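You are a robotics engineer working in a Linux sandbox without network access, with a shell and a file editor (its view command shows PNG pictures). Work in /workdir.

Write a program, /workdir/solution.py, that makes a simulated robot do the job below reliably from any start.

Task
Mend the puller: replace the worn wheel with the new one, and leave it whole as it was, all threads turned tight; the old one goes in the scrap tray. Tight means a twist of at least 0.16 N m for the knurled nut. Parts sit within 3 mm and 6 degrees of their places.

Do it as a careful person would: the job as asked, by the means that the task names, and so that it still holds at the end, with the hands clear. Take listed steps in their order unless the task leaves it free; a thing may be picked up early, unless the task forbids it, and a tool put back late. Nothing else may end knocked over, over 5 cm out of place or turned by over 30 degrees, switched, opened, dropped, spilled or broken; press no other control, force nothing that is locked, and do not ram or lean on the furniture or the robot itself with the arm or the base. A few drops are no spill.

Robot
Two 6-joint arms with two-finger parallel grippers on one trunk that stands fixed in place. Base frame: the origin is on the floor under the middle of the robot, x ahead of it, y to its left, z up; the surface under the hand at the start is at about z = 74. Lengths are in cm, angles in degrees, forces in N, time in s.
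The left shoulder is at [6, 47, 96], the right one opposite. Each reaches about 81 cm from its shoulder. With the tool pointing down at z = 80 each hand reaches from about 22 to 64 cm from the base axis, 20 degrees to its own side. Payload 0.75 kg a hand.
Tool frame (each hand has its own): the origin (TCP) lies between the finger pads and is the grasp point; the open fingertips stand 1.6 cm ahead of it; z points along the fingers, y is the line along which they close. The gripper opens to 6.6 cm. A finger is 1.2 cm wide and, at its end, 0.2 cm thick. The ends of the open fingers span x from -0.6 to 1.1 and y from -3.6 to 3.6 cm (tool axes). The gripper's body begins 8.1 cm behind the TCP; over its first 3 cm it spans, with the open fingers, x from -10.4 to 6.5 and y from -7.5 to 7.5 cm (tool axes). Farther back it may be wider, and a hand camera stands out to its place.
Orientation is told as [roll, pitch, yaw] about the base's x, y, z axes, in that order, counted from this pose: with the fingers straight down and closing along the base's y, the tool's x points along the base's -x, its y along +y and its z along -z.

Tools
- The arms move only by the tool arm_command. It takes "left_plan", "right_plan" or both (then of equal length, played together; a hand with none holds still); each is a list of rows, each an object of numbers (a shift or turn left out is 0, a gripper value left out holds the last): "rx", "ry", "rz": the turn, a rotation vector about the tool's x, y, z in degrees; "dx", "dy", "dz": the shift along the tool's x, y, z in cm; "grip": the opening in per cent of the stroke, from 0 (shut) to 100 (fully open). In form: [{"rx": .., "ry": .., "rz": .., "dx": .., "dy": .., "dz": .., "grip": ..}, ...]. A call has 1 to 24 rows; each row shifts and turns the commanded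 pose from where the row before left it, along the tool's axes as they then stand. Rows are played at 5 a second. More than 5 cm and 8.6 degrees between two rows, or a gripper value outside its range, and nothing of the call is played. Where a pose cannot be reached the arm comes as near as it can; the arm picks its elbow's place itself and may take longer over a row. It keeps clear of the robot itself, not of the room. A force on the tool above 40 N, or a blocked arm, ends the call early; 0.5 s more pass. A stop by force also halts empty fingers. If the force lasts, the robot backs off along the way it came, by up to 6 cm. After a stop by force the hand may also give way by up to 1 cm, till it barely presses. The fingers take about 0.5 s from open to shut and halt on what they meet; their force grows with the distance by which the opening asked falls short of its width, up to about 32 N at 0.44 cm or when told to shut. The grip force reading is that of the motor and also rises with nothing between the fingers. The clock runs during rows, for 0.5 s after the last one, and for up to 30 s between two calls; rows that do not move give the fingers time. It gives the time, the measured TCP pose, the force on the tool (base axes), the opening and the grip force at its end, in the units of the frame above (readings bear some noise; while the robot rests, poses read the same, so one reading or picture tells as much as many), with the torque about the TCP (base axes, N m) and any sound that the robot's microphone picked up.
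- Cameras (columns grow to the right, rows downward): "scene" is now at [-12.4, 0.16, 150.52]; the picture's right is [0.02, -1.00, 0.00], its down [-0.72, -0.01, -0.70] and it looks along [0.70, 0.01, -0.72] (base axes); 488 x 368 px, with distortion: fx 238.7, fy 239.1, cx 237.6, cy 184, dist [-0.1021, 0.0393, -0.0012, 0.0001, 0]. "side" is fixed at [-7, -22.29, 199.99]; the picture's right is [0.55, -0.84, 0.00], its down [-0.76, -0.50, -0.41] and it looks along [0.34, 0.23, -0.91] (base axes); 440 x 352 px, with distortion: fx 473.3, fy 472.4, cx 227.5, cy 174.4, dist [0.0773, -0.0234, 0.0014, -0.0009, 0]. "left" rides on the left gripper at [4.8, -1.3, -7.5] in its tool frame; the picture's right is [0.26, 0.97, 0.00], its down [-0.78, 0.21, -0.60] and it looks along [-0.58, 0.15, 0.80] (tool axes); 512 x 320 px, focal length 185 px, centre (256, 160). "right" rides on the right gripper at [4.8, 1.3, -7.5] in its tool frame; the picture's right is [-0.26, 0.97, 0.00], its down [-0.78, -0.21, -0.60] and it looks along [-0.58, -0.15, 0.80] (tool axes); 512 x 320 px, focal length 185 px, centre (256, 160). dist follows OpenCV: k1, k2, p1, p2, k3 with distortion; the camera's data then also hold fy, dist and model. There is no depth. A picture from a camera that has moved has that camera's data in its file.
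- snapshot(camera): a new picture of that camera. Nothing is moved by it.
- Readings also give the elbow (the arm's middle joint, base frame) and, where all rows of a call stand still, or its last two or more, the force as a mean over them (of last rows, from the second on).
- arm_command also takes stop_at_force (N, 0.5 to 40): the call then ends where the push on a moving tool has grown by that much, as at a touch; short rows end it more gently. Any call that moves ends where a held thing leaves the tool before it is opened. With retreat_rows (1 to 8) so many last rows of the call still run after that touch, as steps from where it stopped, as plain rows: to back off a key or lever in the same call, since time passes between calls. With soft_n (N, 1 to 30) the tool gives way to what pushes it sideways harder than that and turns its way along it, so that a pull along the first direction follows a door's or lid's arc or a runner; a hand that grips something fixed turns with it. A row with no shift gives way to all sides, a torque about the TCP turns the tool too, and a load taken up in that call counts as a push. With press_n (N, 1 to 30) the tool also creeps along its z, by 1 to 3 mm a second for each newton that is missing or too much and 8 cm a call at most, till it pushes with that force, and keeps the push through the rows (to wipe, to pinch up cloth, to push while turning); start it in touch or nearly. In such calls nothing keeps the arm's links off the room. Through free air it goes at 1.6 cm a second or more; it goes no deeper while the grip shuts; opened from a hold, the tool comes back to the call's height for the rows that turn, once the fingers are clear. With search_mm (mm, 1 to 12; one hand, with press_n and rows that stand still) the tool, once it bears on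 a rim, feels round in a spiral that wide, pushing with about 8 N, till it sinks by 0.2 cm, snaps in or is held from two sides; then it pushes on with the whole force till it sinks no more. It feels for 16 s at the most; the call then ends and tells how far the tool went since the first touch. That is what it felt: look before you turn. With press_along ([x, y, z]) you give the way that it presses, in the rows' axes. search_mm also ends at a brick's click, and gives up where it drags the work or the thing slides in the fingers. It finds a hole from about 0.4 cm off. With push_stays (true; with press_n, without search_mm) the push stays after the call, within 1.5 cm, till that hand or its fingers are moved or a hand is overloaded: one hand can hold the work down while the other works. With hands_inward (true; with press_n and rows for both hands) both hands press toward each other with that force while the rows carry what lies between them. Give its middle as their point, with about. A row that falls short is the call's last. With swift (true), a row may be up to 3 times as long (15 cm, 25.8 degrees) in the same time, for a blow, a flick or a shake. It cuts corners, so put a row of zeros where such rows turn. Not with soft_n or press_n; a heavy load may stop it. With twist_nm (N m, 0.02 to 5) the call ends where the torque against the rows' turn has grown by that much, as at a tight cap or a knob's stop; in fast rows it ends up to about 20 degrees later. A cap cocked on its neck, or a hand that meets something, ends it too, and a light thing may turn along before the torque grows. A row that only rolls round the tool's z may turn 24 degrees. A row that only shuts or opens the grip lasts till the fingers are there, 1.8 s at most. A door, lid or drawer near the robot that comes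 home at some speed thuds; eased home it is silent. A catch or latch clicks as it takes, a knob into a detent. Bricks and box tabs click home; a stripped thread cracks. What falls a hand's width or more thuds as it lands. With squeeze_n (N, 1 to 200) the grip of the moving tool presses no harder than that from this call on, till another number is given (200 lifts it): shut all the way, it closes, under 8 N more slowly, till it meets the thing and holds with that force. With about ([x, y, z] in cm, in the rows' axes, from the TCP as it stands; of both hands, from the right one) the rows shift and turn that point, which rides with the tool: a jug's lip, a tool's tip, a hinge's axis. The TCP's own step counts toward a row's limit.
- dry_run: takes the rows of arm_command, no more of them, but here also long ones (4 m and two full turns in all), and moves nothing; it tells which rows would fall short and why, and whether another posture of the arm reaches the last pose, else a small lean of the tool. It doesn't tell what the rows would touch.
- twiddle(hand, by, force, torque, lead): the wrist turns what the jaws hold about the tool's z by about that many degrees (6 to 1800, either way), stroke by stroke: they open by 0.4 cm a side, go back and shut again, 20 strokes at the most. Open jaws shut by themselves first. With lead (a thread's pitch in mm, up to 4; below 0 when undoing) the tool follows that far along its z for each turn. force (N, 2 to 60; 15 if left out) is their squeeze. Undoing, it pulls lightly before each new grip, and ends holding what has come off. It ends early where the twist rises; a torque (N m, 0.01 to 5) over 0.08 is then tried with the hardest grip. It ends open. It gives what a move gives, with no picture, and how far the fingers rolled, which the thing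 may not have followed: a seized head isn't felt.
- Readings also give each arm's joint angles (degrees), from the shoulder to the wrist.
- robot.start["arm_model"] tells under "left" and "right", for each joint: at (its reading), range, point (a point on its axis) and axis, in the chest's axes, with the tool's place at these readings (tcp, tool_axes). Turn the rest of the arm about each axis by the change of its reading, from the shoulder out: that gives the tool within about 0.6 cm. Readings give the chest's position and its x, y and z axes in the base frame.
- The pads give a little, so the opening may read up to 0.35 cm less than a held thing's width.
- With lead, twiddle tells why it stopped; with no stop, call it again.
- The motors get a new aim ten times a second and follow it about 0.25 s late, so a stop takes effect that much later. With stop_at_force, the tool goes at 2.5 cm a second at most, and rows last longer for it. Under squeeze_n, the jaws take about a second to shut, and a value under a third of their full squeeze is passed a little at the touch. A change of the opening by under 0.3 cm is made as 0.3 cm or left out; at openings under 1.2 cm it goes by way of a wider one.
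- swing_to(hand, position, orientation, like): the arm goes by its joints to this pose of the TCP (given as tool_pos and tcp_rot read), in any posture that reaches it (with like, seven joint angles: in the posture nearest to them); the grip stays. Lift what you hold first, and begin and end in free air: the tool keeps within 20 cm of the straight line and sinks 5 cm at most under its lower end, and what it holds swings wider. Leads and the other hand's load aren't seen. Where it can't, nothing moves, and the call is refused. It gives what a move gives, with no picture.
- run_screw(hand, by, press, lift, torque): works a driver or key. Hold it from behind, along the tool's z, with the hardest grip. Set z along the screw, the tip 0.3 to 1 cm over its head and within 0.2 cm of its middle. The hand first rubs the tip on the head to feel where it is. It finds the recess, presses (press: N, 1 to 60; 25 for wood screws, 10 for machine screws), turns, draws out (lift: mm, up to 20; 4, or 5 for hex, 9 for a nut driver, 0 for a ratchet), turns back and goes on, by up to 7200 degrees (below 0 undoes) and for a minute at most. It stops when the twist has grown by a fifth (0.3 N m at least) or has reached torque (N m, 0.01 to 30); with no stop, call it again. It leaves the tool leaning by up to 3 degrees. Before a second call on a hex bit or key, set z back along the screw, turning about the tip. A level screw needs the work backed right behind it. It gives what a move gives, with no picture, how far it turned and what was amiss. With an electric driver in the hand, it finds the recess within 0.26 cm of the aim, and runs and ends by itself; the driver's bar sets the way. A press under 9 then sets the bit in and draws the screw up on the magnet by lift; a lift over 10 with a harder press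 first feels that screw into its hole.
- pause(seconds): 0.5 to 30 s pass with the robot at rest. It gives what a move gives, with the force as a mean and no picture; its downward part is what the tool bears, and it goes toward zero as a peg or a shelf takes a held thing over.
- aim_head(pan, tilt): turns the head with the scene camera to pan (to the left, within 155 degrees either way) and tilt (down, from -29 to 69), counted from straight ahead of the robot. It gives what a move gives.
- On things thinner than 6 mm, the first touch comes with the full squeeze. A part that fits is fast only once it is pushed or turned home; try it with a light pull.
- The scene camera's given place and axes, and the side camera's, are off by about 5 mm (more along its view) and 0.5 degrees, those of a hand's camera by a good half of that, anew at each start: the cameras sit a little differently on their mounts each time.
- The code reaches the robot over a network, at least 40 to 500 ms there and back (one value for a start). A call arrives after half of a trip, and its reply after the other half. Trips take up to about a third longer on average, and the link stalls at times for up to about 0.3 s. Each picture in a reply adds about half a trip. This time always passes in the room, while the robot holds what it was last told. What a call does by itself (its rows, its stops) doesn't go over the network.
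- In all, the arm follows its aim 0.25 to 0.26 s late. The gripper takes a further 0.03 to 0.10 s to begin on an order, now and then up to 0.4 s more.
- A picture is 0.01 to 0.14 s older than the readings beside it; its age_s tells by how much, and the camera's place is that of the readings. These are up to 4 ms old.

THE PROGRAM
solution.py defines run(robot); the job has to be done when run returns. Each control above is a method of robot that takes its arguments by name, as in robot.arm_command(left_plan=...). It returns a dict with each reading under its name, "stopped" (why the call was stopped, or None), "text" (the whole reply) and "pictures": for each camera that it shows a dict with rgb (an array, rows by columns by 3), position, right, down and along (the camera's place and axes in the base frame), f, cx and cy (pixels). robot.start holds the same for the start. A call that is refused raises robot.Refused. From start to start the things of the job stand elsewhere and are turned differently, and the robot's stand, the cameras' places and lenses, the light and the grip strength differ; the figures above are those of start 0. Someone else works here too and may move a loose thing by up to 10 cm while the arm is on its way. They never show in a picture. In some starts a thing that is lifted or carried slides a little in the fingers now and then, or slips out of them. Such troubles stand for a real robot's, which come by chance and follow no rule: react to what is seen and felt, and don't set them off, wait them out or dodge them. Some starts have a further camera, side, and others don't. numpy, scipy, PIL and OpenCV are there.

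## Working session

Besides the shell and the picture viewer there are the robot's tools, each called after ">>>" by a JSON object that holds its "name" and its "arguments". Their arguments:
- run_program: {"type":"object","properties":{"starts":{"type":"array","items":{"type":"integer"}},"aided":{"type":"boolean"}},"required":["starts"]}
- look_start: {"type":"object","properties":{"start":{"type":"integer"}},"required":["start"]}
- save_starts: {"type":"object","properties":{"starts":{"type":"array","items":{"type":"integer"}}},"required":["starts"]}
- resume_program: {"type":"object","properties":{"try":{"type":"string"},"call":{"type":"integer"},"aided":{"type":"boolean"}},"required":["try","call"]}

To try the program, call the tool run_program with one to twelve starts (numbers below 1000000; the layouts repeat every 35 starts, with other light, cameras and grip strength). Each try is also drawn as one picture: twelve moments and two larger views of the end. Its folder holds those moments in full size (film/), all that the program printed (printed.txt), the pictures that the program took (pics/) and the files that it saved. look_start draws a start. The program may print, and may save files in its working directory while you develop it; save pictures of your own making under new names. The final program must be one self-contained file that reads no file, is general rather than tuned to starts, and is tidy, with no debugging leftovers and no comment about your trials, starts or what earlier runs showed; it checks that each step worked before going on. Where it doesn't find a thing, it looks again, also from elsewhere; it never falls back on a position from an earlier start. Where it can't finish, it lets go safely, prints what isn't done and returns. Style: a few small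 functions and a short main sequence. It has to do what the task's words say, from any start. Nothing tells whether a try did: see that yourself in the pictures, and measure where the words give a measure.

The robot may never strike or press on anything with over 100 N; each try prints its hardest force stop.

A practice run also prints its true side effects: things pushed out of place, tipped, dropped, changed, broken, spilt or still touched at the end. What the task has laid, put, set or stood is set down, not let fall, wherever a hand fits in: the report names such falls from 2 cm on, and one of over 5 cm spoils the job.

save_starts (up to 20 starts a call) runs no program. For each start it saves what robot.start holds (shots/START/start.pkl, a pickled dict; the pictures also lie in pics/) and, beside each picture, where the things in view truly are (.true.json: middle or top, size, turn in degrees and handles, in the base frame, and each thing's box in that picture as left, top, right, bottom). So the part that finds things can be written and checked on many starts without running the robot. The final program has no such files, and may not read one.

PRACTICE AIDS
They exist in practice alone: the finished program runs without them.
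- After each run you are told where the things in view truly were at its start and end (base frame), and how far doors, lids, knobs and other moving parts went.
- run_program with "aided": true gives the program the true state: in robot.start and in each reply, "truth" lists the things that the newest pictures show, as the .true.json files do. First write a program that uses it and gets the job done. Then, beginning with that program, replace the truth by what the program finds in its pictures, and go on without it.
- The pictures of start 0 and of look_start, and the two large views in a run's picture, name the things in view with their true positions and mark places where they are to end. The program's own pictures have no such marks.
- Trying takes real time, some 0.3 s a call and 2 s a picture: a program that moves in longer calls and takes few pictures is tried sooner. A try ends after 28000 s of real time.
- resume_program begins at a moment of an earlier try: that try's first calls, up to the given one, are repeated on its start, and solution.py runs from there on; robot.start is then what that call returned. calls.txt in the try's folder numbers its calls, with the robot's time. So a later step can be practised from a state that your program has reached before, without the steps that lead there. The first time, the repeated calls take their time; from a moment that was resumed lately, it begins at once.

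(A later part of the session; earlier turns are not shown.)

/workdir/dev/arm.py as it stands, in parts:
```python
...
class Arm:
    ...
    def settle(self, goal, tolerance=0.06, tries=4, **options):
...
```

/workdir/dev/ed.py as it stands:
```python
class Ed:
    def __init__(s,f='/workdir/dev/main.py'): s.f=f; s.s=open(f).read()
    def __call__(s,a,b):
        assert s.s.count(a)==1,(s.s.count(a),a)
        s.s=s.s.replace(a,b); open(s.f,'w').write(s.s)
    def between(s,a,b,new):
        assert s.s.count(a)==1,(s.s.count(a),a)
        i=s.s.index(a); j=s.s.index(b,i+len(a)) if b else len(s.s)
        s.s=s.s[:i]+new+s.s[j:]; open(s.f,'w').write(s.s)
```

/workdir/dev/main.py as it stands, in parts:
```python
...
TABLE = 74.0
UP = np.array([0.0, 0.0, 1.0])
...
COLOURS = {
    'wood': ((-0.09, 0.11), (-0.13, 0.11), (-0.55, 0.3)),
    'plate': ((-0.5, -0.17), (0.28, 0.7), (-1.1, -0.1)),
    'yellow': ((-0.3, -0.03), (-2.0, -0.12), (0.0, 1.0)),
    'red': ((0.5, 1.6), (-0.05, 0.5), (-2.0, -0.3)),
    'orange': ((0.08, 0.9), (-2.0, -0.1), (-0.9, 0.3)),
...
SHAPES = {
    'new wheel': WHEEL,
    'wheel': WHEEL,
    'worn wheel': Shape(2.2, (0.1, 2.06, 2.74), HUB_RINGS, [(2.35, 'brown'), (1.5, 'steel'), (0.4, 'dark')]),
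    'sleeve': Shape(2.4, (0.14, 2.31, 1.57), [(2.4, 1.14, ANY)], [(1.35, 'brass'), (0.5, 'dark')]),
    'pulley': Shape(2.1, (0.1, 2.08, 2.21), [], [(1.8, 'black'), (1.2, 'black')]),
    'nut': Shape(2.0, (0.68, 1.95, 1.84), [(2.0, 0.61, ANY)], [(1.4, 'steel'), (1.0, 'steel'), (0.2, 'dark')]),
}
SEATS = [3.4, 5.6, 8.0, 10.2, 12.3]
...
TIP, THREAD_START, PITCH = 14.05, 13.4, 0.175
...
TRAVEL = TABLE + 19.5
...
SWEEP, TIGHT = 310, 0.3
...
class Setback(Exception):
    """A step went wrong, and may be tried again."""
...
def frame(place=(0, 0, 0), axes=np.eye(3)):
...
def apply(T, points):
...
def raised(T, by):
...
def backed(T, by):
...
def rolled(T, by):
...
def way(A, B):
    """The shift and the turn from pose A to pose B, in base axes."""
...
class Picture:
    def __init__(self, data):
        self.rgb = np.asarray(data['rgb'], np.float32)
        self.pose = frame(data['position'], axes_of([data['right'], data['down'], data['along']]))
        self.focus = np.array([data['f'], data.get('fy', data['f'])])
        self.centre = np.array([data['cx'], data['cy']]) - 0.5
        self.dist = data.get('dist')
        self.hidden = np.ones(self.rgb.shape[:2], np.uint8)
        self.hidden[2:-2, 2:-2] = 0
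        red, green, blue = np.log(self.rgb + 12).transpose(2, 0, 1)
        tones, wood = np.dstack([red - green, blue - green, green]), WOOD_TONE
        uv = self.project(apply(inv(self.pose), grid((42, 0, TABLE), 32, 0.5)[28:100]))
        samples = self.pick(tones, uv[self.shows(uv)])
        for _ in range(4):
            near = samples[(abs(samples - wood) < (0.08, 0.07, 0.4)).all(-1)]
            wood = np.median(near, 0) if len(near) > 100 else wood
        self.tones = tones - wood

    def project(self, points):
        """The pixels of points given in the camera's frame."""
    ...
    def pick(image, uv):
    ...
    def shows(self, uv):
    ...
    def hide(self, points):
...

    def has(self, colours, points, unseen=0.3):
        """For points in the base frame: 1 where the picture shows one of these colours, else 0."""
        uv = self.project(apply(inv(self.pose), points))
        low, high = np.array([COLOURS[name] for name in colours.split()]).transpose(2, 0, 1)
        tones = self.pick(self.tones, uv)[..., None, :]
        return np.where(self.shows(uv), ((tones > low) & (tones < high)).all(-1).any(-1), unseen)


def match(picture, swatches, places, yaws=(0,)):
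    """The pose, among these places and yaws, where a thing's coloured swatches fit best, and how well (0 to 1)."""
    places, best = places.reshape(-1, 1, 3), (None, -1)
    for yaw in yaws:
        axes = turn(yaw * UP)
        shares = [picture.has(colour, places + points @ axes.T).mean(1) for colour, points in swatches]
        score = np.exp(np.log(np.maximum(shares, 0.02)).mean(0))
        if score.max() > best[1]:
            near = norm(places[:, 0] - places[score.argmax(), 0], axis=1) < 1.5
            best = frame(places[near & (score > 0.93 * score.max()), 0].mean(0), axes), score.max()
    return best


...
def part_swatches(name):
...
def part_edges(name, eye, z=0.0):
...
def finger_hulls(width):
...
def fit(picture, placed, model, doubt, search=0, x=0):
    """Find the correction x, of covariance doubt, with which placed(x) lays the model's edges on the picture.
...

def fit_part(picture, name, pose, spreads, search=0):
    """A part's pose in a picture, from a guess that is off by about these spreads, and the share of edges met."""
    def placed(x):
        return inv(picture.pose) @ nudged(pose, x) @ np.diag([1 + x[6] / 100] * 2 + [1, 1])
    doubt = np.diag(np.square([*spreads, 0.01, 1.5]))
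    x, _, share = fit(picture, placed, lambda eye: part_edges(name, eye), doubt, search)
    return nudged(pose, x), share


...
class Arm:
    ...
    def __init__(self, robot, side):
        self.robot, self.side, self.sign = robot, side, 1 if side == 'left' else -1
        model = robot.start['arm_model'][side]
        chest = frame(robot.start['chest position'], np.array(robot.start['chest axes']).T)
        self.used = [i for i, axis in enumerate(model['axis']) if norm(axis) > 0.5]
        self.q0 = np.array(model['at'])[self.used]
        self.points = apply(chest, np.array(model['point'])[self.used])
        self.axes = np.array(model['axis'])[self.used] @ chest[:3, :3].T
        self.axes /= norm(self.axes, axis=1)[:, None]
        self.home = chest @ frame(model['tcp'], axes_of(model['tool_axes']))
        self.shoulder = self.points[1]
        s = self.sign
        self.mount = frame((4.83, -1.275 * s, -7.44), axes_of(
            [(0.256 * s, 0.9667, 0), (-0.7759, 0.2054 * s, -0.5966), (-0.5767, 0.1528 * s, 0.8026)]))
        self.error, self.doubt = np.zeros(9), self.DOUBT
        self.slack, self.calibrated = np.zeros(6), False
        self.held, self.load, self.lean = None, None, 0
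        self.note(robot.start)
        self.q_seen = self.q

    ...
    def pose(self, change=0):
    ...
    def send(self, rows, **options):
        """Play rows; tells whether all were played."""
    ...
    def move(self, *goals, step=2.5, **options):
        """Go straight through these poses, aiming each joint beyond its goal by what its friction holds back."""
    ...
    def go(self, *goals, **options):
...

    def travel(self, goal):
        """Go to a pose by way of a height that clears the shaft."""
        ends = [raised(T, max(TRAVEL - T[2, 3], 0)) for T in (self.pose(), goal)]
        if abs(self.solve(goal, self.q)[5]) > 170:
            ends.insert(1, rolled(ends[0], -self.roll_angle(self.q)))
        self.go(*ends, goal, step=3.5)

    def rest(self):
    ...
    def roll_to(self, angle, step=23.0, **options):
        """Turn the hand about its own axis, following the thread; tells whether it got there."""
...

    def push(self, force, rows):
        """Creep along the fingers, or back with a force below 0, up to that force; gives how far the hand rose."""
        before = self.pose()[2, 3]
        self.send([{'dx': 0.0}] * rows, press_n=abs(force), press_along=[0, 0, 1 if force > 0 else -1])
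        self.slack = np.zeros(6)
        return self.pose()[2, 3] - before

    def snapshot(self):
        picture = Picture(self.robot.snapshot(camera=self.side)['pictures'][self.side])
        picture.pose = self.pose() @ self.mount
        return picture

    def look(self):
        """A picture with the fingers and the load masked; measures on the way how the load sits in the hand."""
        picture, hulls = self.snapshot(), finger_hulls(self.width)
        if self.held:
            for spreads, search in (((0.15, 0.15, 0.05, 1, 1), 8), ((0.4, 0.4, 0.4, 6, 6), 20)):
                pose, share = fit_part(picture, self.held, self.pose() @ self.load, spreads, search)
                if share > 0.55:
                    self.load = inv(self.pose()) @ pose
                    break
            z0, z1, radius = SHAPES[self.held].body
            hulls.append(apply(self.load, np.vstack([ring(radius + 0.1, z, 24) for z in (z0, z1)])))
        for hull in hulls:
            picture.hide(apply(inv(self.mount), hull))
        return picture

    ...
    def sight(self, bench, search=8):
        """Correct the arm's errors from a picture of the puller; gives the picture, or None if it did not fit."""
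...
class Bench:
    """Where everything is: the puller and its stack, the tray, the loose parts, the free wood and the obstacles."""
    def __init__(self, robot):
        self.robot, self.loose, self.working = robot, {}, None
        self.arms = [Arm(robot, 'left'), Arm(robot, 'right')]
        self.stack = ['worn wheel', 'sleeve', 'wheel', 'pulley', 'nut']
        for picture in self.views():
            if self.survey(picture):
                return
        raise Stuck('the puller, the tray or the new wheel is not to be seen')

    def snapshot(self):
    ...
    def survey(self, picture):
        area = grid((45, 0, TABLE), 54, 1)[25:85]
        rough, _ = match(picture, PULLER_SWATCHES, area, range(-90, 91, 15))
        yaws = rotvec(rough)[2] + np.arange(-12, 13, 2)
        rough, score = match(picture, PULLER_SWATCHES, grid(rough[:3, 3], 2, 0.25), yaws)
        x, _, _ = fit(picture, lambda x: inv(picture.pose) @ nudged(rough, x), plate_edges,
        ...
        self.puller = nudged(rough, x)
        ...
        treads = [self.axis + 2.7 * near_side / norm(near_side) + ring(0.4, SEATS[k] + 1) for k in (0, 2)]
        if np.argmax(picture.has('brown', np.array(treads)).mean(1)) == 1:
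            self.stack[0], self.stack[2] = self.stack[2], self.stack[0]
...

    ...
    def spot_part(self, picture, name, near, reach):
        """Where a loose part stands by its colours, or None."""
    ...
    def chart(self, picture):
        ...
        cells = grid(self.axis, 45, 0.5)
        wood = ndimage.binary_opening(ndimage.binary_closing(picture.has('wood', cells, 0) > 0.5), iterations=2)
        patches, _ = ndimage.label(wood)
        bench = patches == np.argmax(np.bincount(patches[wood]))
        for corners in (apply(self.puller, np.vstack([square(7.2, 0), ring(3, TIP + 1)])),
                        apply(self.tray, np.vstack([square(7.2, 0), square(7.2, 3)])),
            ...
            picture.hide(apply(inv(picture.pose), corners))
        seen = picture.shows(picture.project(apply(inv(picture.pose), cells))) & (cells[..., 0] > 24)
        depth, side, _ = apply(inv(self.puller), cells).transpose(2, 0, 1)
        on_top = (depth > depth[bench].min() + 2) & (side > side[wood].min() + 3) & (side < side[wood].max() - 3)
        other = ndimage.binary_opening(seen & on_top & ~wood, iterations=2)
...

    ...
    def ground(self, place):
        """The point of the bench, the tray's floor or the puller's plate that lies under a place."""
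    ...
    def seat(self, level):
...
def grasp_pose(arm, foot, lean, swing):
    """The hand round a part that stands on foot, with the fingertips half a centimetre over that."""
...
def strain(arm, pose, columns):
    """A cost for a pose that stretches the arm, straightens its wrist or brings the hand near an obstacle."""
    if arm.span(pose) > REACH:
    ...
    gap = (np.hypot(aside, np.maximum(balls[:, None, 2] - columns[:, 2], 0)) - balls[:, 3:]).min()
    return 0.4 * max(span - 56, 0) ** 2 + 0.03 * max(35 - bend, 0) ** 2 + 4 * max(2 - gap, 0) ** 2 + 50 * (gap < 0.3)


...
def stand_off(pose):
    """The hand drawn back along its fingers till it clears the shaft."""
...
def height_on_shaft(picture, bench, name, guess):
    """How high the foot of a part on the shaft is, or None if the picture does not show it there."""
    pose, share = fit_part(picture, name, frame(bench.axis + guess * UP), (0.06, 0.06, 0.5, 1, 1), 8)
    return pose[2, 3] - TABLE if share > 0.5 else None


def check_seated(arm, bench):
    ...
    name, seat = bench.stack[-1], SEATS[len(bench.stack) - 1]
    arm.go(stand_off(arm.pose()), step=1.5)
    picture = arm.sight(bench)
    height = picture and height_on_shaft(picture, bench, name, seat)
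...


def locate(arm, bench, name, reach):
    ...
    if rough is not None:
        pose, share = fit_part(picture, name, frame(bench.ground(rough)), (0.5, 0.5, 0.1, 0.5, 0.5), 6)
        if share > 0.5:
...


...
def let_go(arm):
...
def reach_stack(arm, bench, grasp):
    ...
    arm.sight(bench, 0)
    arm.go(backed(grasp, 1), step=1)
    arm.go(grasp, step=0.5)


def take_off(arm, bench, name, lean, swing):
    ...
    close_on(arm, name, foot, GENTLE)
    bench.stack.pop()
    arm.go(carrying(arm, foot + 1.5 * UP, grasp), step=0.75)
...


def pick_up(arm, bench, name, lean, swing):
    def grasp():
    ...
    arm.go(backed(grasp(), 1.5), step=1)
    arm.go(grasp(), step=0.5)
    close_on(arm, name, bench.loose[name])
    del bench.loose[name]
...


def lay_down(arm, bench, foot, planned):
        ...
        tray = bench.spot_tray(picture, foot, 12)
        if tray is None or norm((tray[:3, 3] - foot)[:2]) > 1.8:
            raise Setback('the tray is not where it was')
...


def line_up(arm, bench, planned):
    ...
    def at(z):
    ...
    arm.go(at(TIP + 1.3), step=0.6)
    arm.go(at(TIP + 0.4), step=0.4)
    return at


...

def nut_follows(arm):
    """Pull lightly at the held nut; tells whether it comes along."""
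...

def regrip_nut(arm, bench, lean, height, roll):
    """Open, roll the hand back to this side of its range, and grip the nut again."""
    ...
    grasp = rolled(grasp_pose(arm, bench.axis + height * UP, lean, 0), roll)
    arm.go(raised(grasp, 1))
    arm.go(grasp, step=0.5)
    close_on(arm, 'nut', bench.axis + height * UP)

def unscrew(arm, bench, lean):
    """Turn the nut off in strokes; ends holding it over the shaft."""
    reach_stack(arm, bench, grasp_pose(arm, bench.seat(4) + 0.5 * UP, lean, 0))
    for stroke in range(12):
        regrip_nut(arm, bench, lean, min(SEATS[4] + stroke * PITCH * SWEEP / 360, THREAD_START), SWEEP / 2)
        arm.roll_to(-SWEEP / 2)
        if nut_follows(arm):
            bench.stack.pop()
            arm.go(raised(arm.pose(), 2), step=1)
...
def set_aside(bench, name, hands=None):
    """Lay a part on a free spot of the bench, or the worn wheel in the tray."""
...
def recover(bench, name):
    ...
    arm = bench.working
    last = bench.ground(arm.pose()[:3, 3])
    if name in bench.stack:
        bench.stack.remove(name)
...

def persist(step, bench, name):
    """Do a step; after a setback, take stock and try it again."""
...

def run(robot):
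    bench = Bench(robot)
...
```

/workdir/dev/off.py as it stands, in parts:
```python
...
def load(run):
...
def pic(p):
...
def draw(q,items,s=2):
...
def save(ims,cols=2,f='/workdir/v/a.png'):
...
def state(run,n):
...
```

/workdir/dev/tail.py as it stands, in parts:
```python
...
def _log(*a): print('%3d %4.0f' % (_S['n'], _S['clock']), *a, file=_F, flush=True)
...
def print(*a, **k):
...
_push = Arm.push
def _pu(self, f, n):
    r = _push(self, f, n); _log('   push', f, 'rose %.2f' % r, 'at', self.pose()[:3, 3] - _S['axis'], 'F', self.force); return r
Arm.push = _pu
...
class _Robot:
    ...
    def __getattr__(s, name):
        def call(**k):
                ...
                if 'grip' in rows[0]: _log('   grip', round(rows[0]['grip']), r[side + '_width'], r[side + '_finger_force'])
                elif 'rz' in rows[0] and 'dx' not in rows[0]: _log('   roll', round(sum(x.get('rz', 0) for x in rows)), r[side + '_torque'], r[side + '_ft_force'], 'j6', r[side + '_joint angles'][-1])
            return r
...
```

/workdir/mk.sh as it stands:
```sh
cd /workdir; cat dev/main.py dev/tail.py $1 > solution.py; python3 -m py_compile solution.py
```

View /workdir/v/a.png

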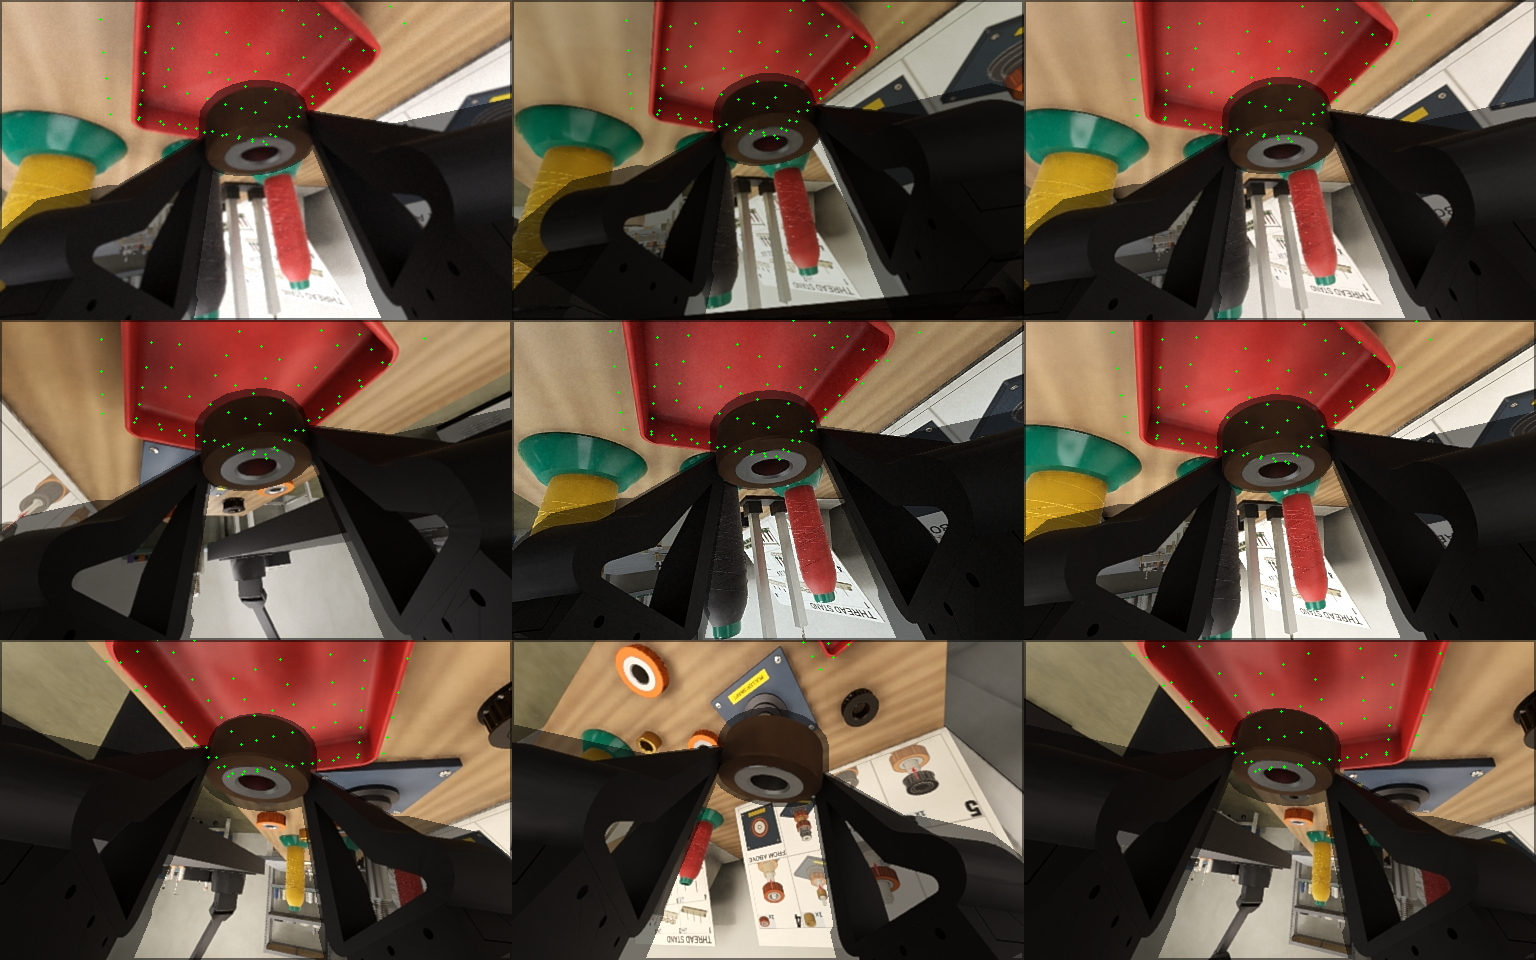

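```bash
cd /workdir; cat > /tmp/e.py <<'E'
import sys; sys.path.insert(0,'/workdir/dev')
from ed import Ed
e=Ed()
# wood tone
e('''        for _ in range(4):
            near = samples[(abs(samples - wood) < (0.08, 0.07, 0.4)).all(-1)]
''','''        for width in (1.8, 1.4, 1, 1):
            near = samples[(abs(samples - wood) < width * np.array([0.08, 0.07, 0.4])).all(-1)]
''')
e.between('''    def has(self, colours''','''def match(''','''    def has(self, colours, points):
        """For points in the base frame: where the picture shows one of these colours, and where it shows anything."""
        uv = self.project(apply(inv(self.pose), points))
        low, high = np.array([COLOURS[name] for name in colours.split()]).transpose(2, 0, 1)
        tones, seen = self.pick(self.tones, uv)[..., None, :], self.shows(uv)
        return ((tones > low) & (tones < high)).all(-1).any(-1) & seen, seen

    def share(self, colours, points):
        hits, seen = self.has(colours, points)
        return (hits.mean(-1) + 0.03) / (seen.mean(-1) + 0.1)


''')
e("shares = [picture.has(colour, places + points @ axes.T).mean(1) for colour, points in swatches]","shares = [picture.share(colour, places + points @ axes.T) for colour, points in swatches]")
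e("np.argmax(picture.has('brown', np.array(treads)).mean(1)) == 1","np.argmax(picture.share('brown', np.array(treads))) == 1")
e("picture.has('wood', cells, 0) > 0.5)","picture.has('wood', cells)[0])")
e("seen = picture.shows(picture.project(apply(inv(picture.pose), cells))) & (cells[..., 0] > 24)","seen = picture.has('wood', cells)[1] & (cells[..., 0] > 24)")
e('''        bench = patches == np.argmax(np.bincount(patches[wood]))
''','''        sizes = np.bincount(patches[wood])
        bench, large = patches == sizes.argmax(), wood & (sizes[patches] > 200)
''')
e("(side > side[wood].min() + 3) & (side < side[wood].max() - 3)","(side > side[large].min() + 3) & (side < side[large].max() - 3)")
e("(0.68, 1.95, 1.84)","(0.68, 1.95, 1.81)")
# part fits
e('''def fit_part(picture, name, pose, spreads, search=0):
    """A part's pose in a picture, from a guess that is off by about these spreads, and the share of edges met."""
''','''def fit_part(picture, name, pose, spreads, reach):
    """A part's pose in a picture, from a guess that is off by about these spreads, and the share of edges met."""
''')
e('''    x, _, share = fit(picture, placed, lambda eye: part_edges(name, eye), doubt, search)
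''','''    search = reach * picture.focus[0] / norm(way(picture.pose, pose)[:3])
    x, _, share = fit(picture, placed, lambda eye: part_edges(name, eye), doubt, search)
''')
e.between('''            for spreads, search in (((0.15''','''            z0, z1, radius = SHAPES[self.held]''','''            kept, share = fit_part(picture, self.held, self.pose() @ self.load, (0.15, 0.15, 0.05, 1, 1), 0.5)
            slid, better = fit_part(picture, self.held, self.pose() @ self.load, (0.4, 0.4, 0.4, 6, 6), 1.2)
            if max(share, better) > 0.55:
                self.load = inv(self.pose()) @ (slid if better > share + 0.035 else kept)
''')
e("(0.06, 0.06, 0.5, 1, 1), 8)","(0.06, 0.06, 0.5, 1, 1), 0.7)")
e("(0.5, 0.5, 0.1, 0.5, 0.5), 6)","(0.5, 0.5, 0.1, 0.5, 0.5), 1.3)")
e('''    arm.go(stand_off(arm.pose()), step=1.5)
    picture = arm.sight(bench)''','''    arm.go(stand_off(arm.pose()), stand_off(arm.pose()) @ frame((2.5, 0, 0)), step=1.5)
    picture = arm.sight(bench)''')
e("norm((tray[:3, 3] - foot)[:2]) > 1.8","norm((tray[:3, 3] - foot)[:2]) > 2")
# settle
e('''    def travel(self, goal):''','''    def settle(self, goal):
        """Go slowly to a pose, and aim again while the soft joints leave the hand too far off it."""
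        for _ in range(3):
            self.go(goal, step=0.5)
            if abs(way(self.pose(), goal)[:3]).max() < 0.28:
                break

    def travel(self, goal):''')
e('''    arm.go(backed(grasp, 1), step=1)
    arm.go(grasp, step=0.5)
''','''    arm.go(backed(grasp, 1), step=1)
    arm.settle(grasp)
''')
e("    arm.go(grasp(), step=0.5)\n","    arm.settle(grasp())\n")
e("    arm.go(at(TIP + 0.4), step=0.4)\n","    arm.settle(at(TIP + 0.45))\n")
e('''    arm.go(raised(grasp, 1))
    arm.go(grasp, step=0.5)
''','''    arm.settle(grasp)
''')
# troubles
e("        self.held, self.load, self.lean = None, None, 0\n","        self.held, self.load, self.lean, self.troubles = None, None, 0, []\n")
e('''    """A cost for a pose that stretches the arm, straightens its wrist or brings the hand near an obstacle."""''',
  '''    """A cost for a pose that stretches the arm, straightens its wrist, is near an obstacle or has failed before."""''')
e('''    return 0.4 * max(span - 56, 0) ** 2 + 0.03 * max(35 - bend, 0) ** 2 + 4 * max(2 - gap, 0) ** 2 + 50 * (gap < 0.3)
''','''    failures = sum(norm(way(T, pose)[:3]) < 15 and norm(way(T, pose)[3:]) < 20 for T in arm.troubles)
    return (0.4 * max(span - 56, 0) ** 2 + 0.03 * max(35 - bend, 0) ** 2 + 4 * max(2 - gap, 0) ** 2 + 50 * (gap < 0.3)
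            + 3 * failures ** 3)
''')
e('''    last = bench.ground(arm.pose()[:3, 3])
''','''    arm.troubles.append(arm.pose())
    last = bench.ground(arm.pose()[:3, 3])
''')
# nut
e("        self.robot, self.loose, self.working = robot, {}, None\n","        self.robot, self.loose, self.working, self.nut_height = robot, {}, None, SEATS[4]\n")
e.between('''def nut_follows(arm):''','''def regrip_nut''','''def nut_follows(arm, since):
    """Pull at the held nut; tells whether it has come along from the pose since, else it is pressed back."""
    arm.push(-7, 7)
    rise = way(since, arm.pose())[2]
    if 0.3 < rise < 1:
        arm.push(4, 6)
    return rise >= 1


''')
e.between('''    reach_stack(arm, bench, grasp_pose(arm, bench.seat(4) + 0.5 * UP''','''            bench.stack.pop()''','''    reach_stack(arm, bench, grasp_pose(arm, bench.axis + bench.nut_height * UP, lean, 0))
    for _ in range(14):
        regrip_nut(arm, bench, lean, max(bench.nut_height - 0.15, SEATS[4]), SWEEP / 2)
        gripped = arm.pose()
        arm.roll_to(-SWEEP / 2, press_n=3, press_along=[0, 0, -1])
        bench.nut_height = min(bench.nut_height + PITCH * SWEEP / 360, THREAD_START)
        if nut_follows(arm, gripped):
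            arm.load = backed(np.eye(4), THREAD_START - (gripped @ arm.load)[2, 3] + TABLE) @ arm.load
''')
e('''    if nut_follows(arm):
        raise Setback('the nut did not catch''','''    if nut_follows(arm, arm.pose()):
        raise Setback('the nut did not catch''')
e('''    for stroke in range(12):
        regrip_nut(arm, bench, lean, max(THREAD_START - (stroke + 0.5) * PITCH * SWEEP / 360, SEATS[4]), -SWEEP / 2)
        if not''','''    for stroke in range(12):
        regrip_nut(arm, bench, lean, SEATS[4] + 0.1, -SWEEP / 2)
        if stroke == 0:
            arm.push(6, 6)
        if not''')
e.between('''    def push(self, force, rows):''','''    def snapshot(self):
        picture = Picture(self.robot''','''    def push(self, force, rows):
        """Creep along the fingers, or back with a force below 0, up to that force."""
        self.send([{'dx': 0.0}] * rows, press_n=abs(force), press_along=[0, 0, 1 if force > 0 else -1])
        self.slack = np.zeros(6)

''')
e.between('''def run(robot):''','','''def withdraw(bench):
    """Set down whatever is still held and bring the hands clear."""
    arm = bench.working
    try:
        if arm.held:
            arm.move(raised(arm.pose(), max(TRAVEL - arm.pose()[2, 3], 0)), step=1.5)
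            set_aside(bench, arm.held)
        let_go(arm)
        arm.move(stand_off(arm.pose()))
        arm.rest()
    except (Setback, Stuck, bench.robot.Refused) as trouble:
        print(f'The hand could not be brought clear: {trouble}.')


def run(robot):
    try:
        bench = Bench(robot)
    except Stuck as trouble:
        return print(f'Nothing is done: {trouble}.')
    above = bench.stack[bench.stack.index('worn wheel') + 1:]
    steps = [(remove, name) for name in above[::-1] + ['worn wheel']]
    steps += [(install, name) for name in ['new wheel'] + above]
    try:
        while steps:
            persist(*steps[0], bench)
            del steps[0]
        print('The puller is mended and the worn wheel lies in the scrap tray.')
    except (Stuck, robot.Refused) as trouble:
        print(f'Stopped: {trouble}. Not done:', ', '.join(f'{step.__name__} the {name}' for step, name in steps))
    if bench.working:
        withdraw(bench)
''')
e("def persist(step, bench, name):","def persist(step, name, bench):")
t=Ed('/workdir/dev/tail.py')
t("    r = _push(self, f, n); _log(","    z = self.pose()[2, 3]; _push(self, f, n); r = self.pose()[2, 3] - z; _log(")
t("'j6', r[side + '_joint angles'][-1])","'j6', r[side + '_joint angles'][-1], 'z', r[side + '_tool_pos'][2])")
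E
python3 /tmp/e.py; grep -n "arm.load = backed" dev/main.py; python3 dev/t5.py 2>&1 | cut -c1-60 | awk '{printf "%s | ", $0; if (NR%3==0) print ""}'
```

```text
945:            arm.load = backed(np.eye(4), THREAD_START - (gripped @ arm.load)[2, 3] + TABLE) @ arm.load
0 1.1 0.9 0.82 [0.86] -0.8 [0.2 0.2] [-0.1  0. ] worn 157 37 | 1 1.1 0.87 0.85 [0.86] -0.2 [ 0.1 -0.1] [-0. -0.] worn 199 3 | 2 1.1 0.9 0.84 [0.85] -0.2 [-0.1 -0.1] [-0.   0.2] worn 118  | 
3 1.0 0.84 0.82 [0.81] -1.2 [0.2 0.2] [-0.1 -0. ] worn 109 4 | 4 1.1 0.91 0.82 [0.85] -0.1 [-0.3 -0.1] [0.  0.2] worn 176 3 | 5 1.0 0.87 0.79 [0.86] -0.2 [-0.1  0.2] [-0.5 -0.2] worn 210 | 
6 1.0 0.87 0.82 [0.88] 0.2 [-0.  -0.2] [ 0.1 -0. ] worn 188  | 7 1.0 0.91 0.83 [0.86] -0.9 [0.2 0.1] [0.1 0. ] worn 145 385 | 8 1.0 0.89 0.86 [0.9] -0.2 [-0.  -0.1] [-0.1  0. ] worn 170  | 
9 1.0 0.91 0.85 [0.85] 0.4 [-0.2 -0.2] [-0.2  0.1] worn 184  | 10 1.1 0.89 0.82 [0.92] -0.4 [-0. -0.] [-0.1  0. ] worn 139  | 11 1.1 0.9 0.83 [0.85] -0.0 [-0.4 -0.1] [ 0.2 -0.1] worn 164 | 
12 1.2 0.9 0.86 [0.92] 0.4 [-0.1 -0.3] [0.3 0. ] worn 176 33 | 13 1.2 0.87 0.88 [0.87] 0.2 [-0.   0.2] [ 0.  -0.1] worn 148 | 14 1.2 0.91 0.86 [0.92] -0.1 [-0.1 -0.1] [-0.1 -0.2] worn 20 | 
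15 1.2 0.87 0.83 [0.83] 0.0 [-0. -0.] [ 0.3 -0. ] worn 155 3 | 16 1.1 0.85 0.81 [0.88] 0.5 [ 0.2 -0.1] [0.2 0. ] worn 174 4 | 17 1.1 0.91 0.85 [0.87] -0.7 [-0.1  0.2] [-0.  -0.1] worn 16 | 
18 1.1 0.9 0.84 [0.79] -0.4 [-0.2  0.2] [-0.2 -0.1] worn 91  | 19 1.1 0.9 0.87 [0.92] -0.6 [-0.   0.2] [ 0.2 -0.5] worn 150 | 20 1.1 0.89 0.83 [0.85] 0.3 [ 0.2 -0.3] [ 0.2 -0. ] worn 160 | 
21 1.2 0.88 0.83 [0.88] -0.2 [-0.2 -0. ] [-0.1 -0.3] worn 17 | 22 1.2 0.87 0.83 [0.8] -0.4 [-0.1 -0.1] [-0.1  0.1] worn 99  | 23 1.1 0.91 0.86 [0.79] -0.0 [-0.1 -0.1] [ 0.1 -0. ] worn 13 | 
24 1.1 0.9 0.87 [0.9] 0.4 [-0.3 -0.2] [0.2 0.2] worn 112 353 | 25 1.0 0.86 0.86 [0.86] -0.0 [-0.3 -0.2] [0.  0.1] worn 155  | 26 1.1 0.85 0.82 [0.71] -0.1 [0.4 0.5] [ 0.1 -0.2] worn 196  | 
27 1.1 0.85 0.75 [0.81] -0.6 [-0.2  0.3] [-0.2  0.3] worn 21 | 28 1.1 0.9 0.84 [0.86] 0.2 [-0.2 -0.3] [-0.1  0.1] worn 91 4 | 29 1.1 0.91 0.85 [0.9] -0.1 [-0.1 -0. ] [0.  0.1] worn 87 41 | 
30 1.1 0.91 0.86 [0.86] -0.4 [-0.1  0.2] [-0.1  0. ] worn 14 | 31 1.0 0.9 0.86 [0.87] -0.7 [0.2 0.2] [-0.1 -0.2] worn 125 3 | 32 1.1 0.83 0.82 [0.64] -0.6 [-0.1 -0.1] [-0.  -0.2] worn 20 | 
33 1.2 0.9 0.85 [0.83] -0.1 [ 0.  -0.1] [ 0.1 -0.1] worn 171 | 34 1.2 0.91 0.86 [0.85] -0.2 [-0.  -0.1] [-0.   0.1] worn 13 | 
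```

```bash
cd /workdir; cat > /tmp/e.py <<'E'
import sys; sys.path.insert(0,'/workdir/dev')
from ed import Ed
e=Ed()
e("            arm.load = backed(np.eye(4), THREAD_START - (gripped @ arm.load)[2, 3] + TABLE) @ arm.load\n","")
e("regrip_nut(arm, bench, lean, max(bench.nut_height - 0.15, SEATS[4]), SWEEP / 2)","regrip_nut(arm, bench, lean, bench.nut_height, SWEEP / 2)")
e("regrip_nut(arm, bench, lean, SEATS[4] + 0.1, -SWEEP / 2)","regrip_nut(arm, bench, lean, SEATS[4] + 0.25, -SWEEP / 2)")
e("    grasp = rolled(grasp_pose(arm, bench.axis + height * UP, lean, 0), roll)\n    arm.settle(grasp)\n","    arm.settle(rolled(grasp_pose(arm, bench.axis + max(height - 0.15, SEATS[4]) * UP, lean, 0), roll))\n")
E
python3 /tmp/e.py; cd dev; cat > t12.py <<'E'
# locate on all logged pictures with empty hands: every loose part in view
from off import *
names={'worn wheel':'worn wheel','new wheel':'wheel','wheel':'wheel','sleeve':'spacer sleeve','pulley':'toothed pulley','nut':'knurled nut'}
res={}
for run in sys.argv[1:]:
    run=run.split('/')[-1]
    try: P=load(run); ck=pickle.load(open(f'/workdir/runs/{run}/ck.pkl','rb'))
    except Exception: continue
    for p in P:
        if p['held'] or p['n']-1 not in ck: continue
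        b=state(run,p['n']-1); off=pickle.loads(ck[p['n']-1])[3]-b.axis; q=None
        for name,place in b.loose.items():
            t=apply(inv(p['pose']),place)
            if norm(t[:2])>6 or t[2]>27: continue
            T=[t for t in p['truth'] if t['name']==names[name] and t['centre'][2]<77.5]
            if not T: continue
            t=min(T,key=lambda t:norm(np.array(t['centre'])-place)); tr=np.array(t['centre'])-off
            q=pic(p)
            for h in finger_hulls(p['width']): q.hide(apply(inv(p['mount']),h))
            rough=b.spot_part(q,name,place,12)
            if rough is None: print(run,p['n'],name,'no match',tr-place); continue
            pose,sh=fit_part(q,name,frame(b.ground(rough)),(0.5,0.5,0.1,0.5,0.5),1.3)
            res.setdefault(name,[]).append((norm((rough-tr)[:2]),norm((pose[:3,3]-tr)[:2]),sh))
            if sh<0.62 or norm((pose[:3,3]-tr)[:2])>0.9: print(run,p['n'],name,(rough-tr)[:2],(pose[:3,3]-tr)[:2],round(sh,2),'dist %.0f'%norm(q.pose[:3,3]-tr))
for k,v in res.items(): v=np.array(v); print(k,len(v),'median',np.median(v,0),'max',v.max(0),'min share %.2f'%v[:,2].min())
E
python3 t12.py /workdir/runs/02[12]_*
```

```text
Traceback (most recent call last):
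  File "/workdir/dev/t12.py", line 22, in <module>
    pose,sh=fit_part(q,name,frame(b.ground(rough)),(0.5,0.5,0.1,0.5,0.5),1.3)
            ~~~~~~~~^^^^^^^^^^^^^^^^^^^^^^^^^^^^^^^^^^^^^^^^^^^^^^^^^^^^^^^^^
  File "/workdir/dev/main.py", line 387, in fit_part
    x, _, share = fit(picture, placed, lambda eye: part_edges(name, eye), doubt, search)
                  ~~~^^^^^^^^^^^^^^^^^^^^^^^^^^^^^^^^^^^^^^^^^^^^^^^^^^^^^^^^^^^^^^^^^^^
  File "/workdir/dev/main.py", line 349, in fit
    for reach in [0] * (search > 0) + [5, 3.5, 2.5, 1.5, 1.5]:
                 ~~~~^~~~~~~~~~~~~~
TypeError: can't multiply sequence by non-int of type 'numpy.bool'
```

```bash
cd /workdir; sed -i 's/for reach in \[0\] \* (search > 0) + /for reach in [0] * bool(search) + /' dev/main.py; cd dev; python3 t12.py /workdir/runs/02[12]_*
```

```text
021_start2 176 sleeve [-0.12 -0.04] [-0.08  0.01] 0.62 dist 14
022_start26 184 sleeve [0.43 0.1 ] [0.08 0.13] 0.44 dist 10
022_start3 242 pulley [-9.95  2.04] [-10.4    2.13] 0.31 dist 21
022_start32 240 pulley [10.08 -5.89] [11.85 -7.29] 0.66 dist 14
022_start32 266 pulley [ 9.99 -5.79] [11.79 -7.28] 0.61 dist 14
nut 19 median [0.19 0.14 0.86] max [0.46 0.34 0.98] min share 0.79
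pulley 84 median [0.9  0.26 0.96] max [11.68 13.91  1.  ] min share 0.31
wheel 25 median [0.2  0.18 0.93] max [0.52 0.44 0.99] min share 0.87
sleeve 45 median [0.36 0.22 0.88] max [0.91 0.58 0.96] min share 0.44
worn wheel 9 median [0.52 0.23 0.89] max [0.83 0.42 0.94] min share 0.81
new wheel 21 median [0.46 0.42 0.94] max [0.83 0.67 0.99] min share 0.87
```

```bash
cd /workdir/dev; cat > /tmp/t.py <<'E'
import sys; sys.path.insert(0,'/workdir/dev')
from off import *
ims=[]
for run,n,name in (('022_start26',184,'sleeve'),('022_start3',242,'pulley'),('022_start32',240,'pulley'),('021_start2',176,'sleeve')):
    p=[p for p in load(run) if p['n']==n][0]; q=pic(p); b=state(run,n-1)
    for h in finger_hulls(p['width']): q.hide(apply(inv(p['mount']),h))
    rough=b.spot_part(q,name,b.loose[name],12); pose,sh=fit_part(q,name,frame(b.ground(rough)),(0.5,0.5,0.1,0.5,0.5),1.3)
    print([[round(float(q.share(c,pl+pts)),2) for c,pts in part_swatches(name)] for pl in (rough,b.loose[name])])
    ims.append(draw(q,[(pose,lambda e:part_edges(name,e),(0,255,0)),(frame(b.loose[name]),lambda e:part_edges(name,e),(255,0,255))],1.5))
save(ims)
E
python3 /tmp/t.py
```

```text
[[0.54, 0.8, 0.86], [0.03, 0.03, 0.94]]
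[[0.86, 0.8, 0.54], [0.33, 0.41, 0.94]]
[[0.78, 0.94, 0.6], [0.03, 0.41, 0.94]]
[[0.86, 0.94, 0.94], [0.94, 0.94, 0.94]]
```

View /workdir/v/a.png

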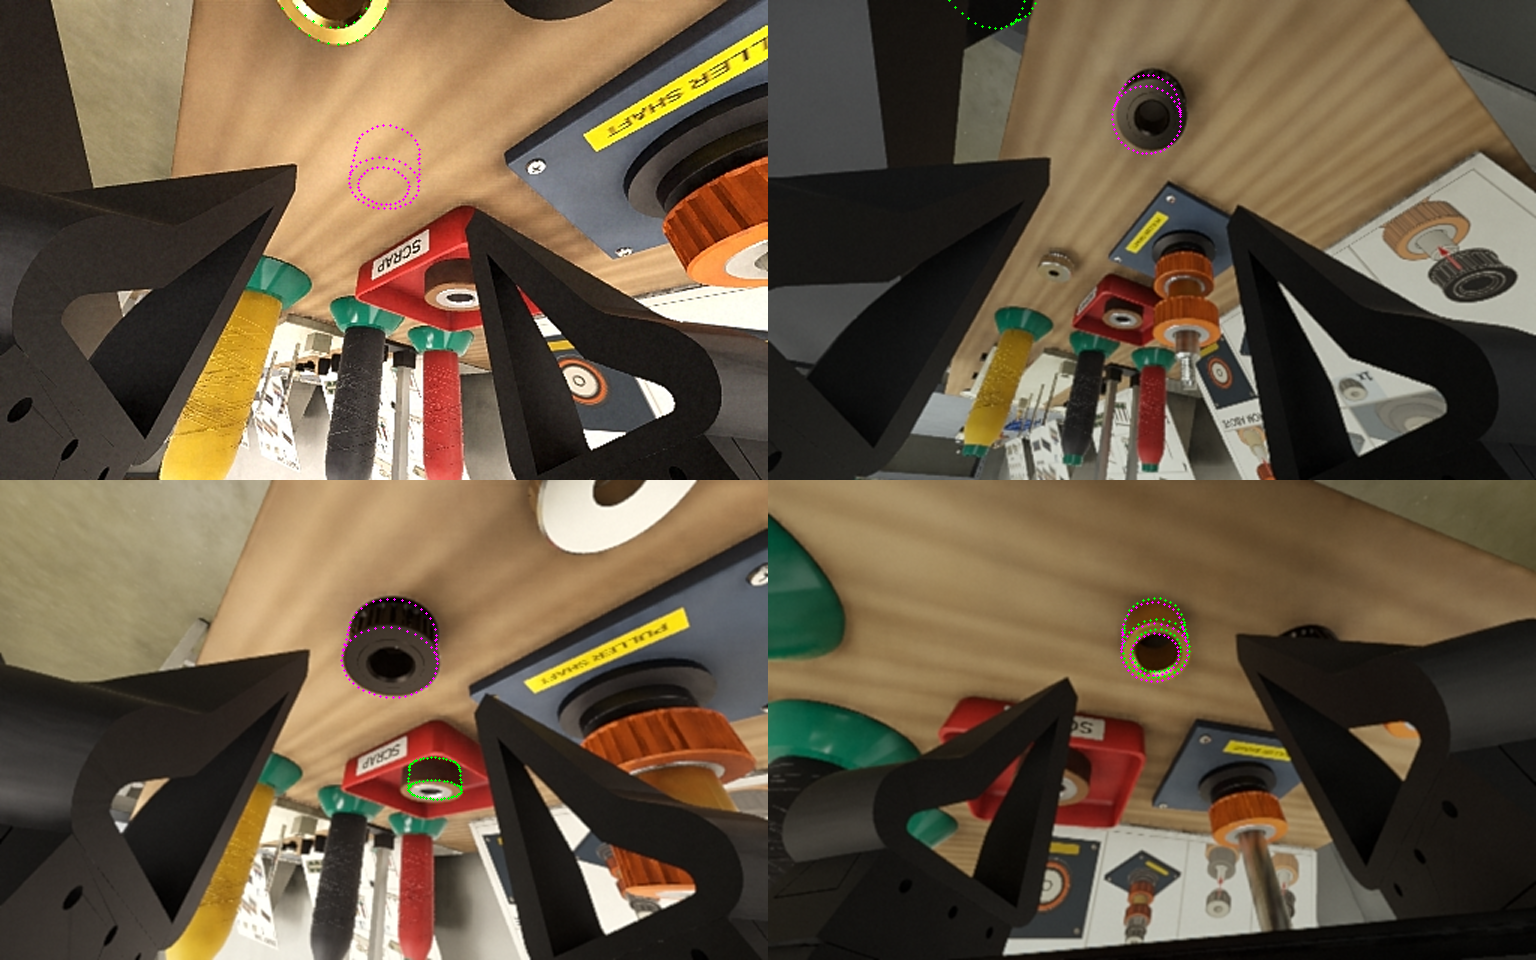

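```bash
cd /workdir/dev; cat > t13.py <<'E'
from off import *
names={'worn wheel':'worn wheel','new wheel':'wheel','wheel':'wheel','sleeve':'spacer sleeve','pulley':'toothed pulley','nut':'knurled nut'}
res={}
for run in sys.argv[1:]:
    run=run.split('/')[-1]
    try: P=load(run); ck=pickle.load(open(f'/workdir/runs/{run}/ck.pkl','rb'))
    except Exception: continue
    for p in P:
        if p['held'] or p['n']-1 not in ck: continue
        b=state(run,p['n']-1); off=pickle.loads(ck[p['n']-1])[3]-b.axis; q=None
        for name,place in b.loose.items():
            t=apply(inv(p['pose']),place)
            if norm(t[:2])>9 or t[2]>27: continue
            T=[t for t in p['truth'] if t['name']==names[name] and t['centre'][2]<77.5]
            if not T: continue
            t=min(T,key=lambda t:norm(np.array(t['centre'])-place)); tr=b.ground(np.array(t['centre'])-off)
            if q is None:
                q=pic(p)
                for h in finger_hulls(p['width']): q.hide(apply(inv(p['mount']),h))
            pose,sh=fit_part(q,name,frame(tr),(0.5,0.5,0.1,0.5,0.5),0.8)
            if sh<0.75: continue
            for k,(c,pts) in enumerate(part_swatches(name)[:-1]):
                uv=q.project(apply(inv(q.pose),pose[:3,3]+pts))
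                if q.shows(uv).all(): res.setdefault((name.replace('new ',''),k,c),[]).append(np.r_[np.median(q.pick(q.tones,uv),0),q.share(c,pose[:3,3]+pts)])
for k,v in sorted(res.items()): v=np.array(v); print(k,len(v),'min',v.min(0),'med',np.median(v,0),'max',v.max(0))
E
python3 t13.py /workdir/runs/02[12]_*
```

```text
('nut', 0, 'steel') 30 min [-0.19  0.16 -0.12  0.86] med [-0.15  0.21  0.12  0.94] max [-0.12  0.24  0.38  0.94]
('nut', 1, 'steel') 30 min [-0.19  0.16 -0.14  0.94] med [-0.15  0.21  0.11  0.94] max [-0.12  0.25  0.38  0.94]
('nut', 2, 'dark') 32 min [-0.02 -0.13 -2.11  0.86] med [ 0.06 -0.   -1.46  0.94] max [ 0.12  0.12 -1.09  0.94]
('pulley', 0, 'black') 80 min [-0.11  0.1  -1.47  0.03] med [-0.04  0.14 -0.98  0.41] max [ 0.    0.23 -0.65  0.94]
('pulley', 1, 'black') 85 min [-0.11  0.13 -1.53  0.03] med [-0.06  0.16 -1.01  0.56] max [-0.02  0.23 -0.65  0.94]
('sleeve', 0, 'brass') 41 min [-0.21 -0.42 -0.26  0.03] med [-0.06 -0.26  0.25  0.94] max [0.06 0.23 0.47 0.94]
('sleeve', 1, 'dark') 41 min [ 0.04 -0.71 -1.5   0.94] med [ 0.26 -0.46 -1.36  0.94] max [ 0.36  0.07 -1.16  0.94]
('wheel', 0, 'orange') 51 min [ 0.15 -0.64 -0.2   0.94] med [ 0.28 -0.52 -0.02  0.94] max [ 0.38 -0.35  0.13  0.94]
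('wheel', 1, 'steel') 53 min [-0.2   0.2   0.09  0.86] med [-0.17  0.26  0.29  0.94] max [-0.09  0.3   0.48  0.94]
('wheel', 2, 'dark') 55 min [-0.11  0.02 -1.44  0.86] med [-0.01  0.09 -1.1   0.94] max [ 0.05  0.18 -0.75  0.94]
('worn wheel', 0, 'brown') 9 min [ 0.13 -0.09 -0.43  0.33] med [ 0.15 -0.07 -0.35  0.71] max [ 0.17 -0.06 -0.25  0.94]
('worn wheel', 1, 'steel') 9 min [-0.19  0.22  0.09  0.94] med [-0.15  0.25  0.19  0.94] max [-0.13  0.27  0.3   0.94]
('worn wheel', 2, 'dark') 9 min [ 0.35  0.21 -1.5   0.94] med [ 0.46  0.23 -1.39  0.94] max [ 0.68  0.27 -1.19  0.94]
```

```bash
cd /workdir; cat > /tmp/e.py <<'E'
import sys; sys.path.insert(0,'/workdir/dev')
from ed import Ed
e=Ed()
e("    'dark': (","    'graphite': ((-0.25, 0.08), (0.02, 0.4), (-2.2, -0.4)),\n    'dark': (")
e("[(1.8, 'black'), (1.2, 'black')]","[(1.85, 'graphite'), (1.35, 'graphite'), (0.4, 'dark')]")
e("[(1.35, 'brass'), (0.5, 'dark')]","[(1.35, 'brass steel'), (0.5, 'dark')]")
e("(-0.3, 0.12), (-1.4, -0.3))","(-0.3, 0.12), (-1.4, -0.15))")
e("axis=2).min(1) > 3]","axis=2).min(1) > 3.5]")
e.between('''    rough = bench.spot_part(picture, name, bench.loose[name], reach)''','''def close_on''','''    for within, enough in ((2, 0.55), (reach, 0.65)):
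        rough = bench.spot_part(picture, name, bench.loose[name], within)
        if rough is not None:
            pose, share = fit_part(picture, name, frame(bench.ground(rough)), (0.5, 0.5, 0.1, 0.5, 0.5), 1.3)
            if share > enough:
                bench.loose[name] = bench.ground(pose[:3, 3])
                return True
    return False


''')
E
python3 /tmp/e.py; cd dev; python3 t12.py /workdir/runs/02[12]_*; cd ..; python3 dev/t5.py 2>&1 | awk '{print $1,$5,$(NF-2)}' | tr '\n' ' '; sh mk.sh
```

```text
021_start2 176 sleeve [-0.12 -0.04] [-0.08  0.01] 0.62 dist 14
022_start26 184 sleeve [11.59  3.06] [10.49  3.33] 0.32 dist 10
022_start26 201 sleeve [11.79  3.98] [11.19  3.51] 0.23 dist 14
022_start26 228 sleeve [11.8   4.28] [12.07  4.09] 0.26 dist 14
022_start32 188 sleeve [11.16 -6.17] [10.5 -7.2] 0.27 dist 21
022_start32 190 sleeve [10.52 -5.73] [10.62 -5.36] 0.23 dist 14
nut 19 median [0.19 0.14 0.86] max [0.46 0.34 0.98] min share 0.79
pulley 84 median [0.33 0.23 0.96] max [0.77 0.56 1.  ] min share 0.88
wheel 25 median [0.2  0.18 0.93] max [0.52 0.44 0.99] min share 0.87
sleeve 45 median [0.36 0.22 0.87] max [12.76 12.74  0.96] min share 0.23
worn wheel 9 median [0.47 0.23 0.89] max [0.77 0.42 0.94] min share 0.81
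new wheel 21 median [0.46 0.42 0.94] max [0.83 0.67 0.99] min share 0.87
0 [0.86] worn 1 [0.86] worn 2 [0.85] worn 3 [0.81] worn 4 [0.85] worn 5 [0.86] worn 6 [0.88] worn 7 [0.86] worn 8 [0.9] worn 9 [0.85] worn 10 [0.92] worn 11 [0.85] worn 12 [0.92] worn 13 [0.87] worn 14 [0.92] worn 15 [0.83] worn 16 [0.88] worn 17 [0.87] worn 18 [0.79] worn 19 [0.92] worn 20 [0.85] worn 21 [0.88] worn 22 [0.8] worn 23 [0.79] worn 24 [0.9] worn 25 [0.86] worn 26 [0.71] worn 27 [0.81] worn 28 [0.86] worn 29 [0.9] worn 30 [0.86] worn 31 [0.87] worn 32 [0.64] worn 33 [0.83] worn 34 [0.85] worn 
```

```bash
cd /workdir; cat > /tmp/e.py <<'E'
import sys; sys.path.insert(0,'/workdir/dev')
from ed import Ed
e=Ed()
e("[(1.35, 'brass steel'), (0.5, 'dark')]","[(1.35, 'brass'), (0.5, 'dark')]")
e.between('''    picture = arm.look()
    for within, enough''','''def close_on''','''    picture, rejected = arm.look(), []
    for within in (2, reach, reach, reach):
        rough = bench.spot_part(picture, name, bench.loose[name], within, rejected)
        if rough is not None:
            pose, share = fit_part(picture, name, frame(bench.ground(rough)), (0.5, 0.5, 0.1, 0.5, 0.5), 1.3)
            if share > (0.55 if within == 2 else 0.65):
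                bench.loose[name] = bench.ground(pose[:3, 3])
                return True
            rejected += [rough] * (within > 2)
    return False


''')
e("def spot_part(self, picture, name, near, reach):","def spot_part(self, picture, name, near, reach, rejected=()):")
e("if other != name] + [self.axis]\n        places = places[norm(places[:, None] - taken, axis=2).min(1) > 3.5]\n","if other != name] + [self.axis, *rejected]\n        places = places[norm(places[:, None] - taken, axis=2).min(1) > 3.5]\n")
e('''        pose, score = match(picture, part_swatches(name), places)
        return pose[:3, 3] if score > 0.4 else None''','''        pose, score = match(picture, part_swatches(name), places) if len(places) else (None, 0)
        return pose[:3, 3] if score > 0.35 else None''')
E
python3 /tmp/e.py; sh mk.sh
```

```text
(no output)
```

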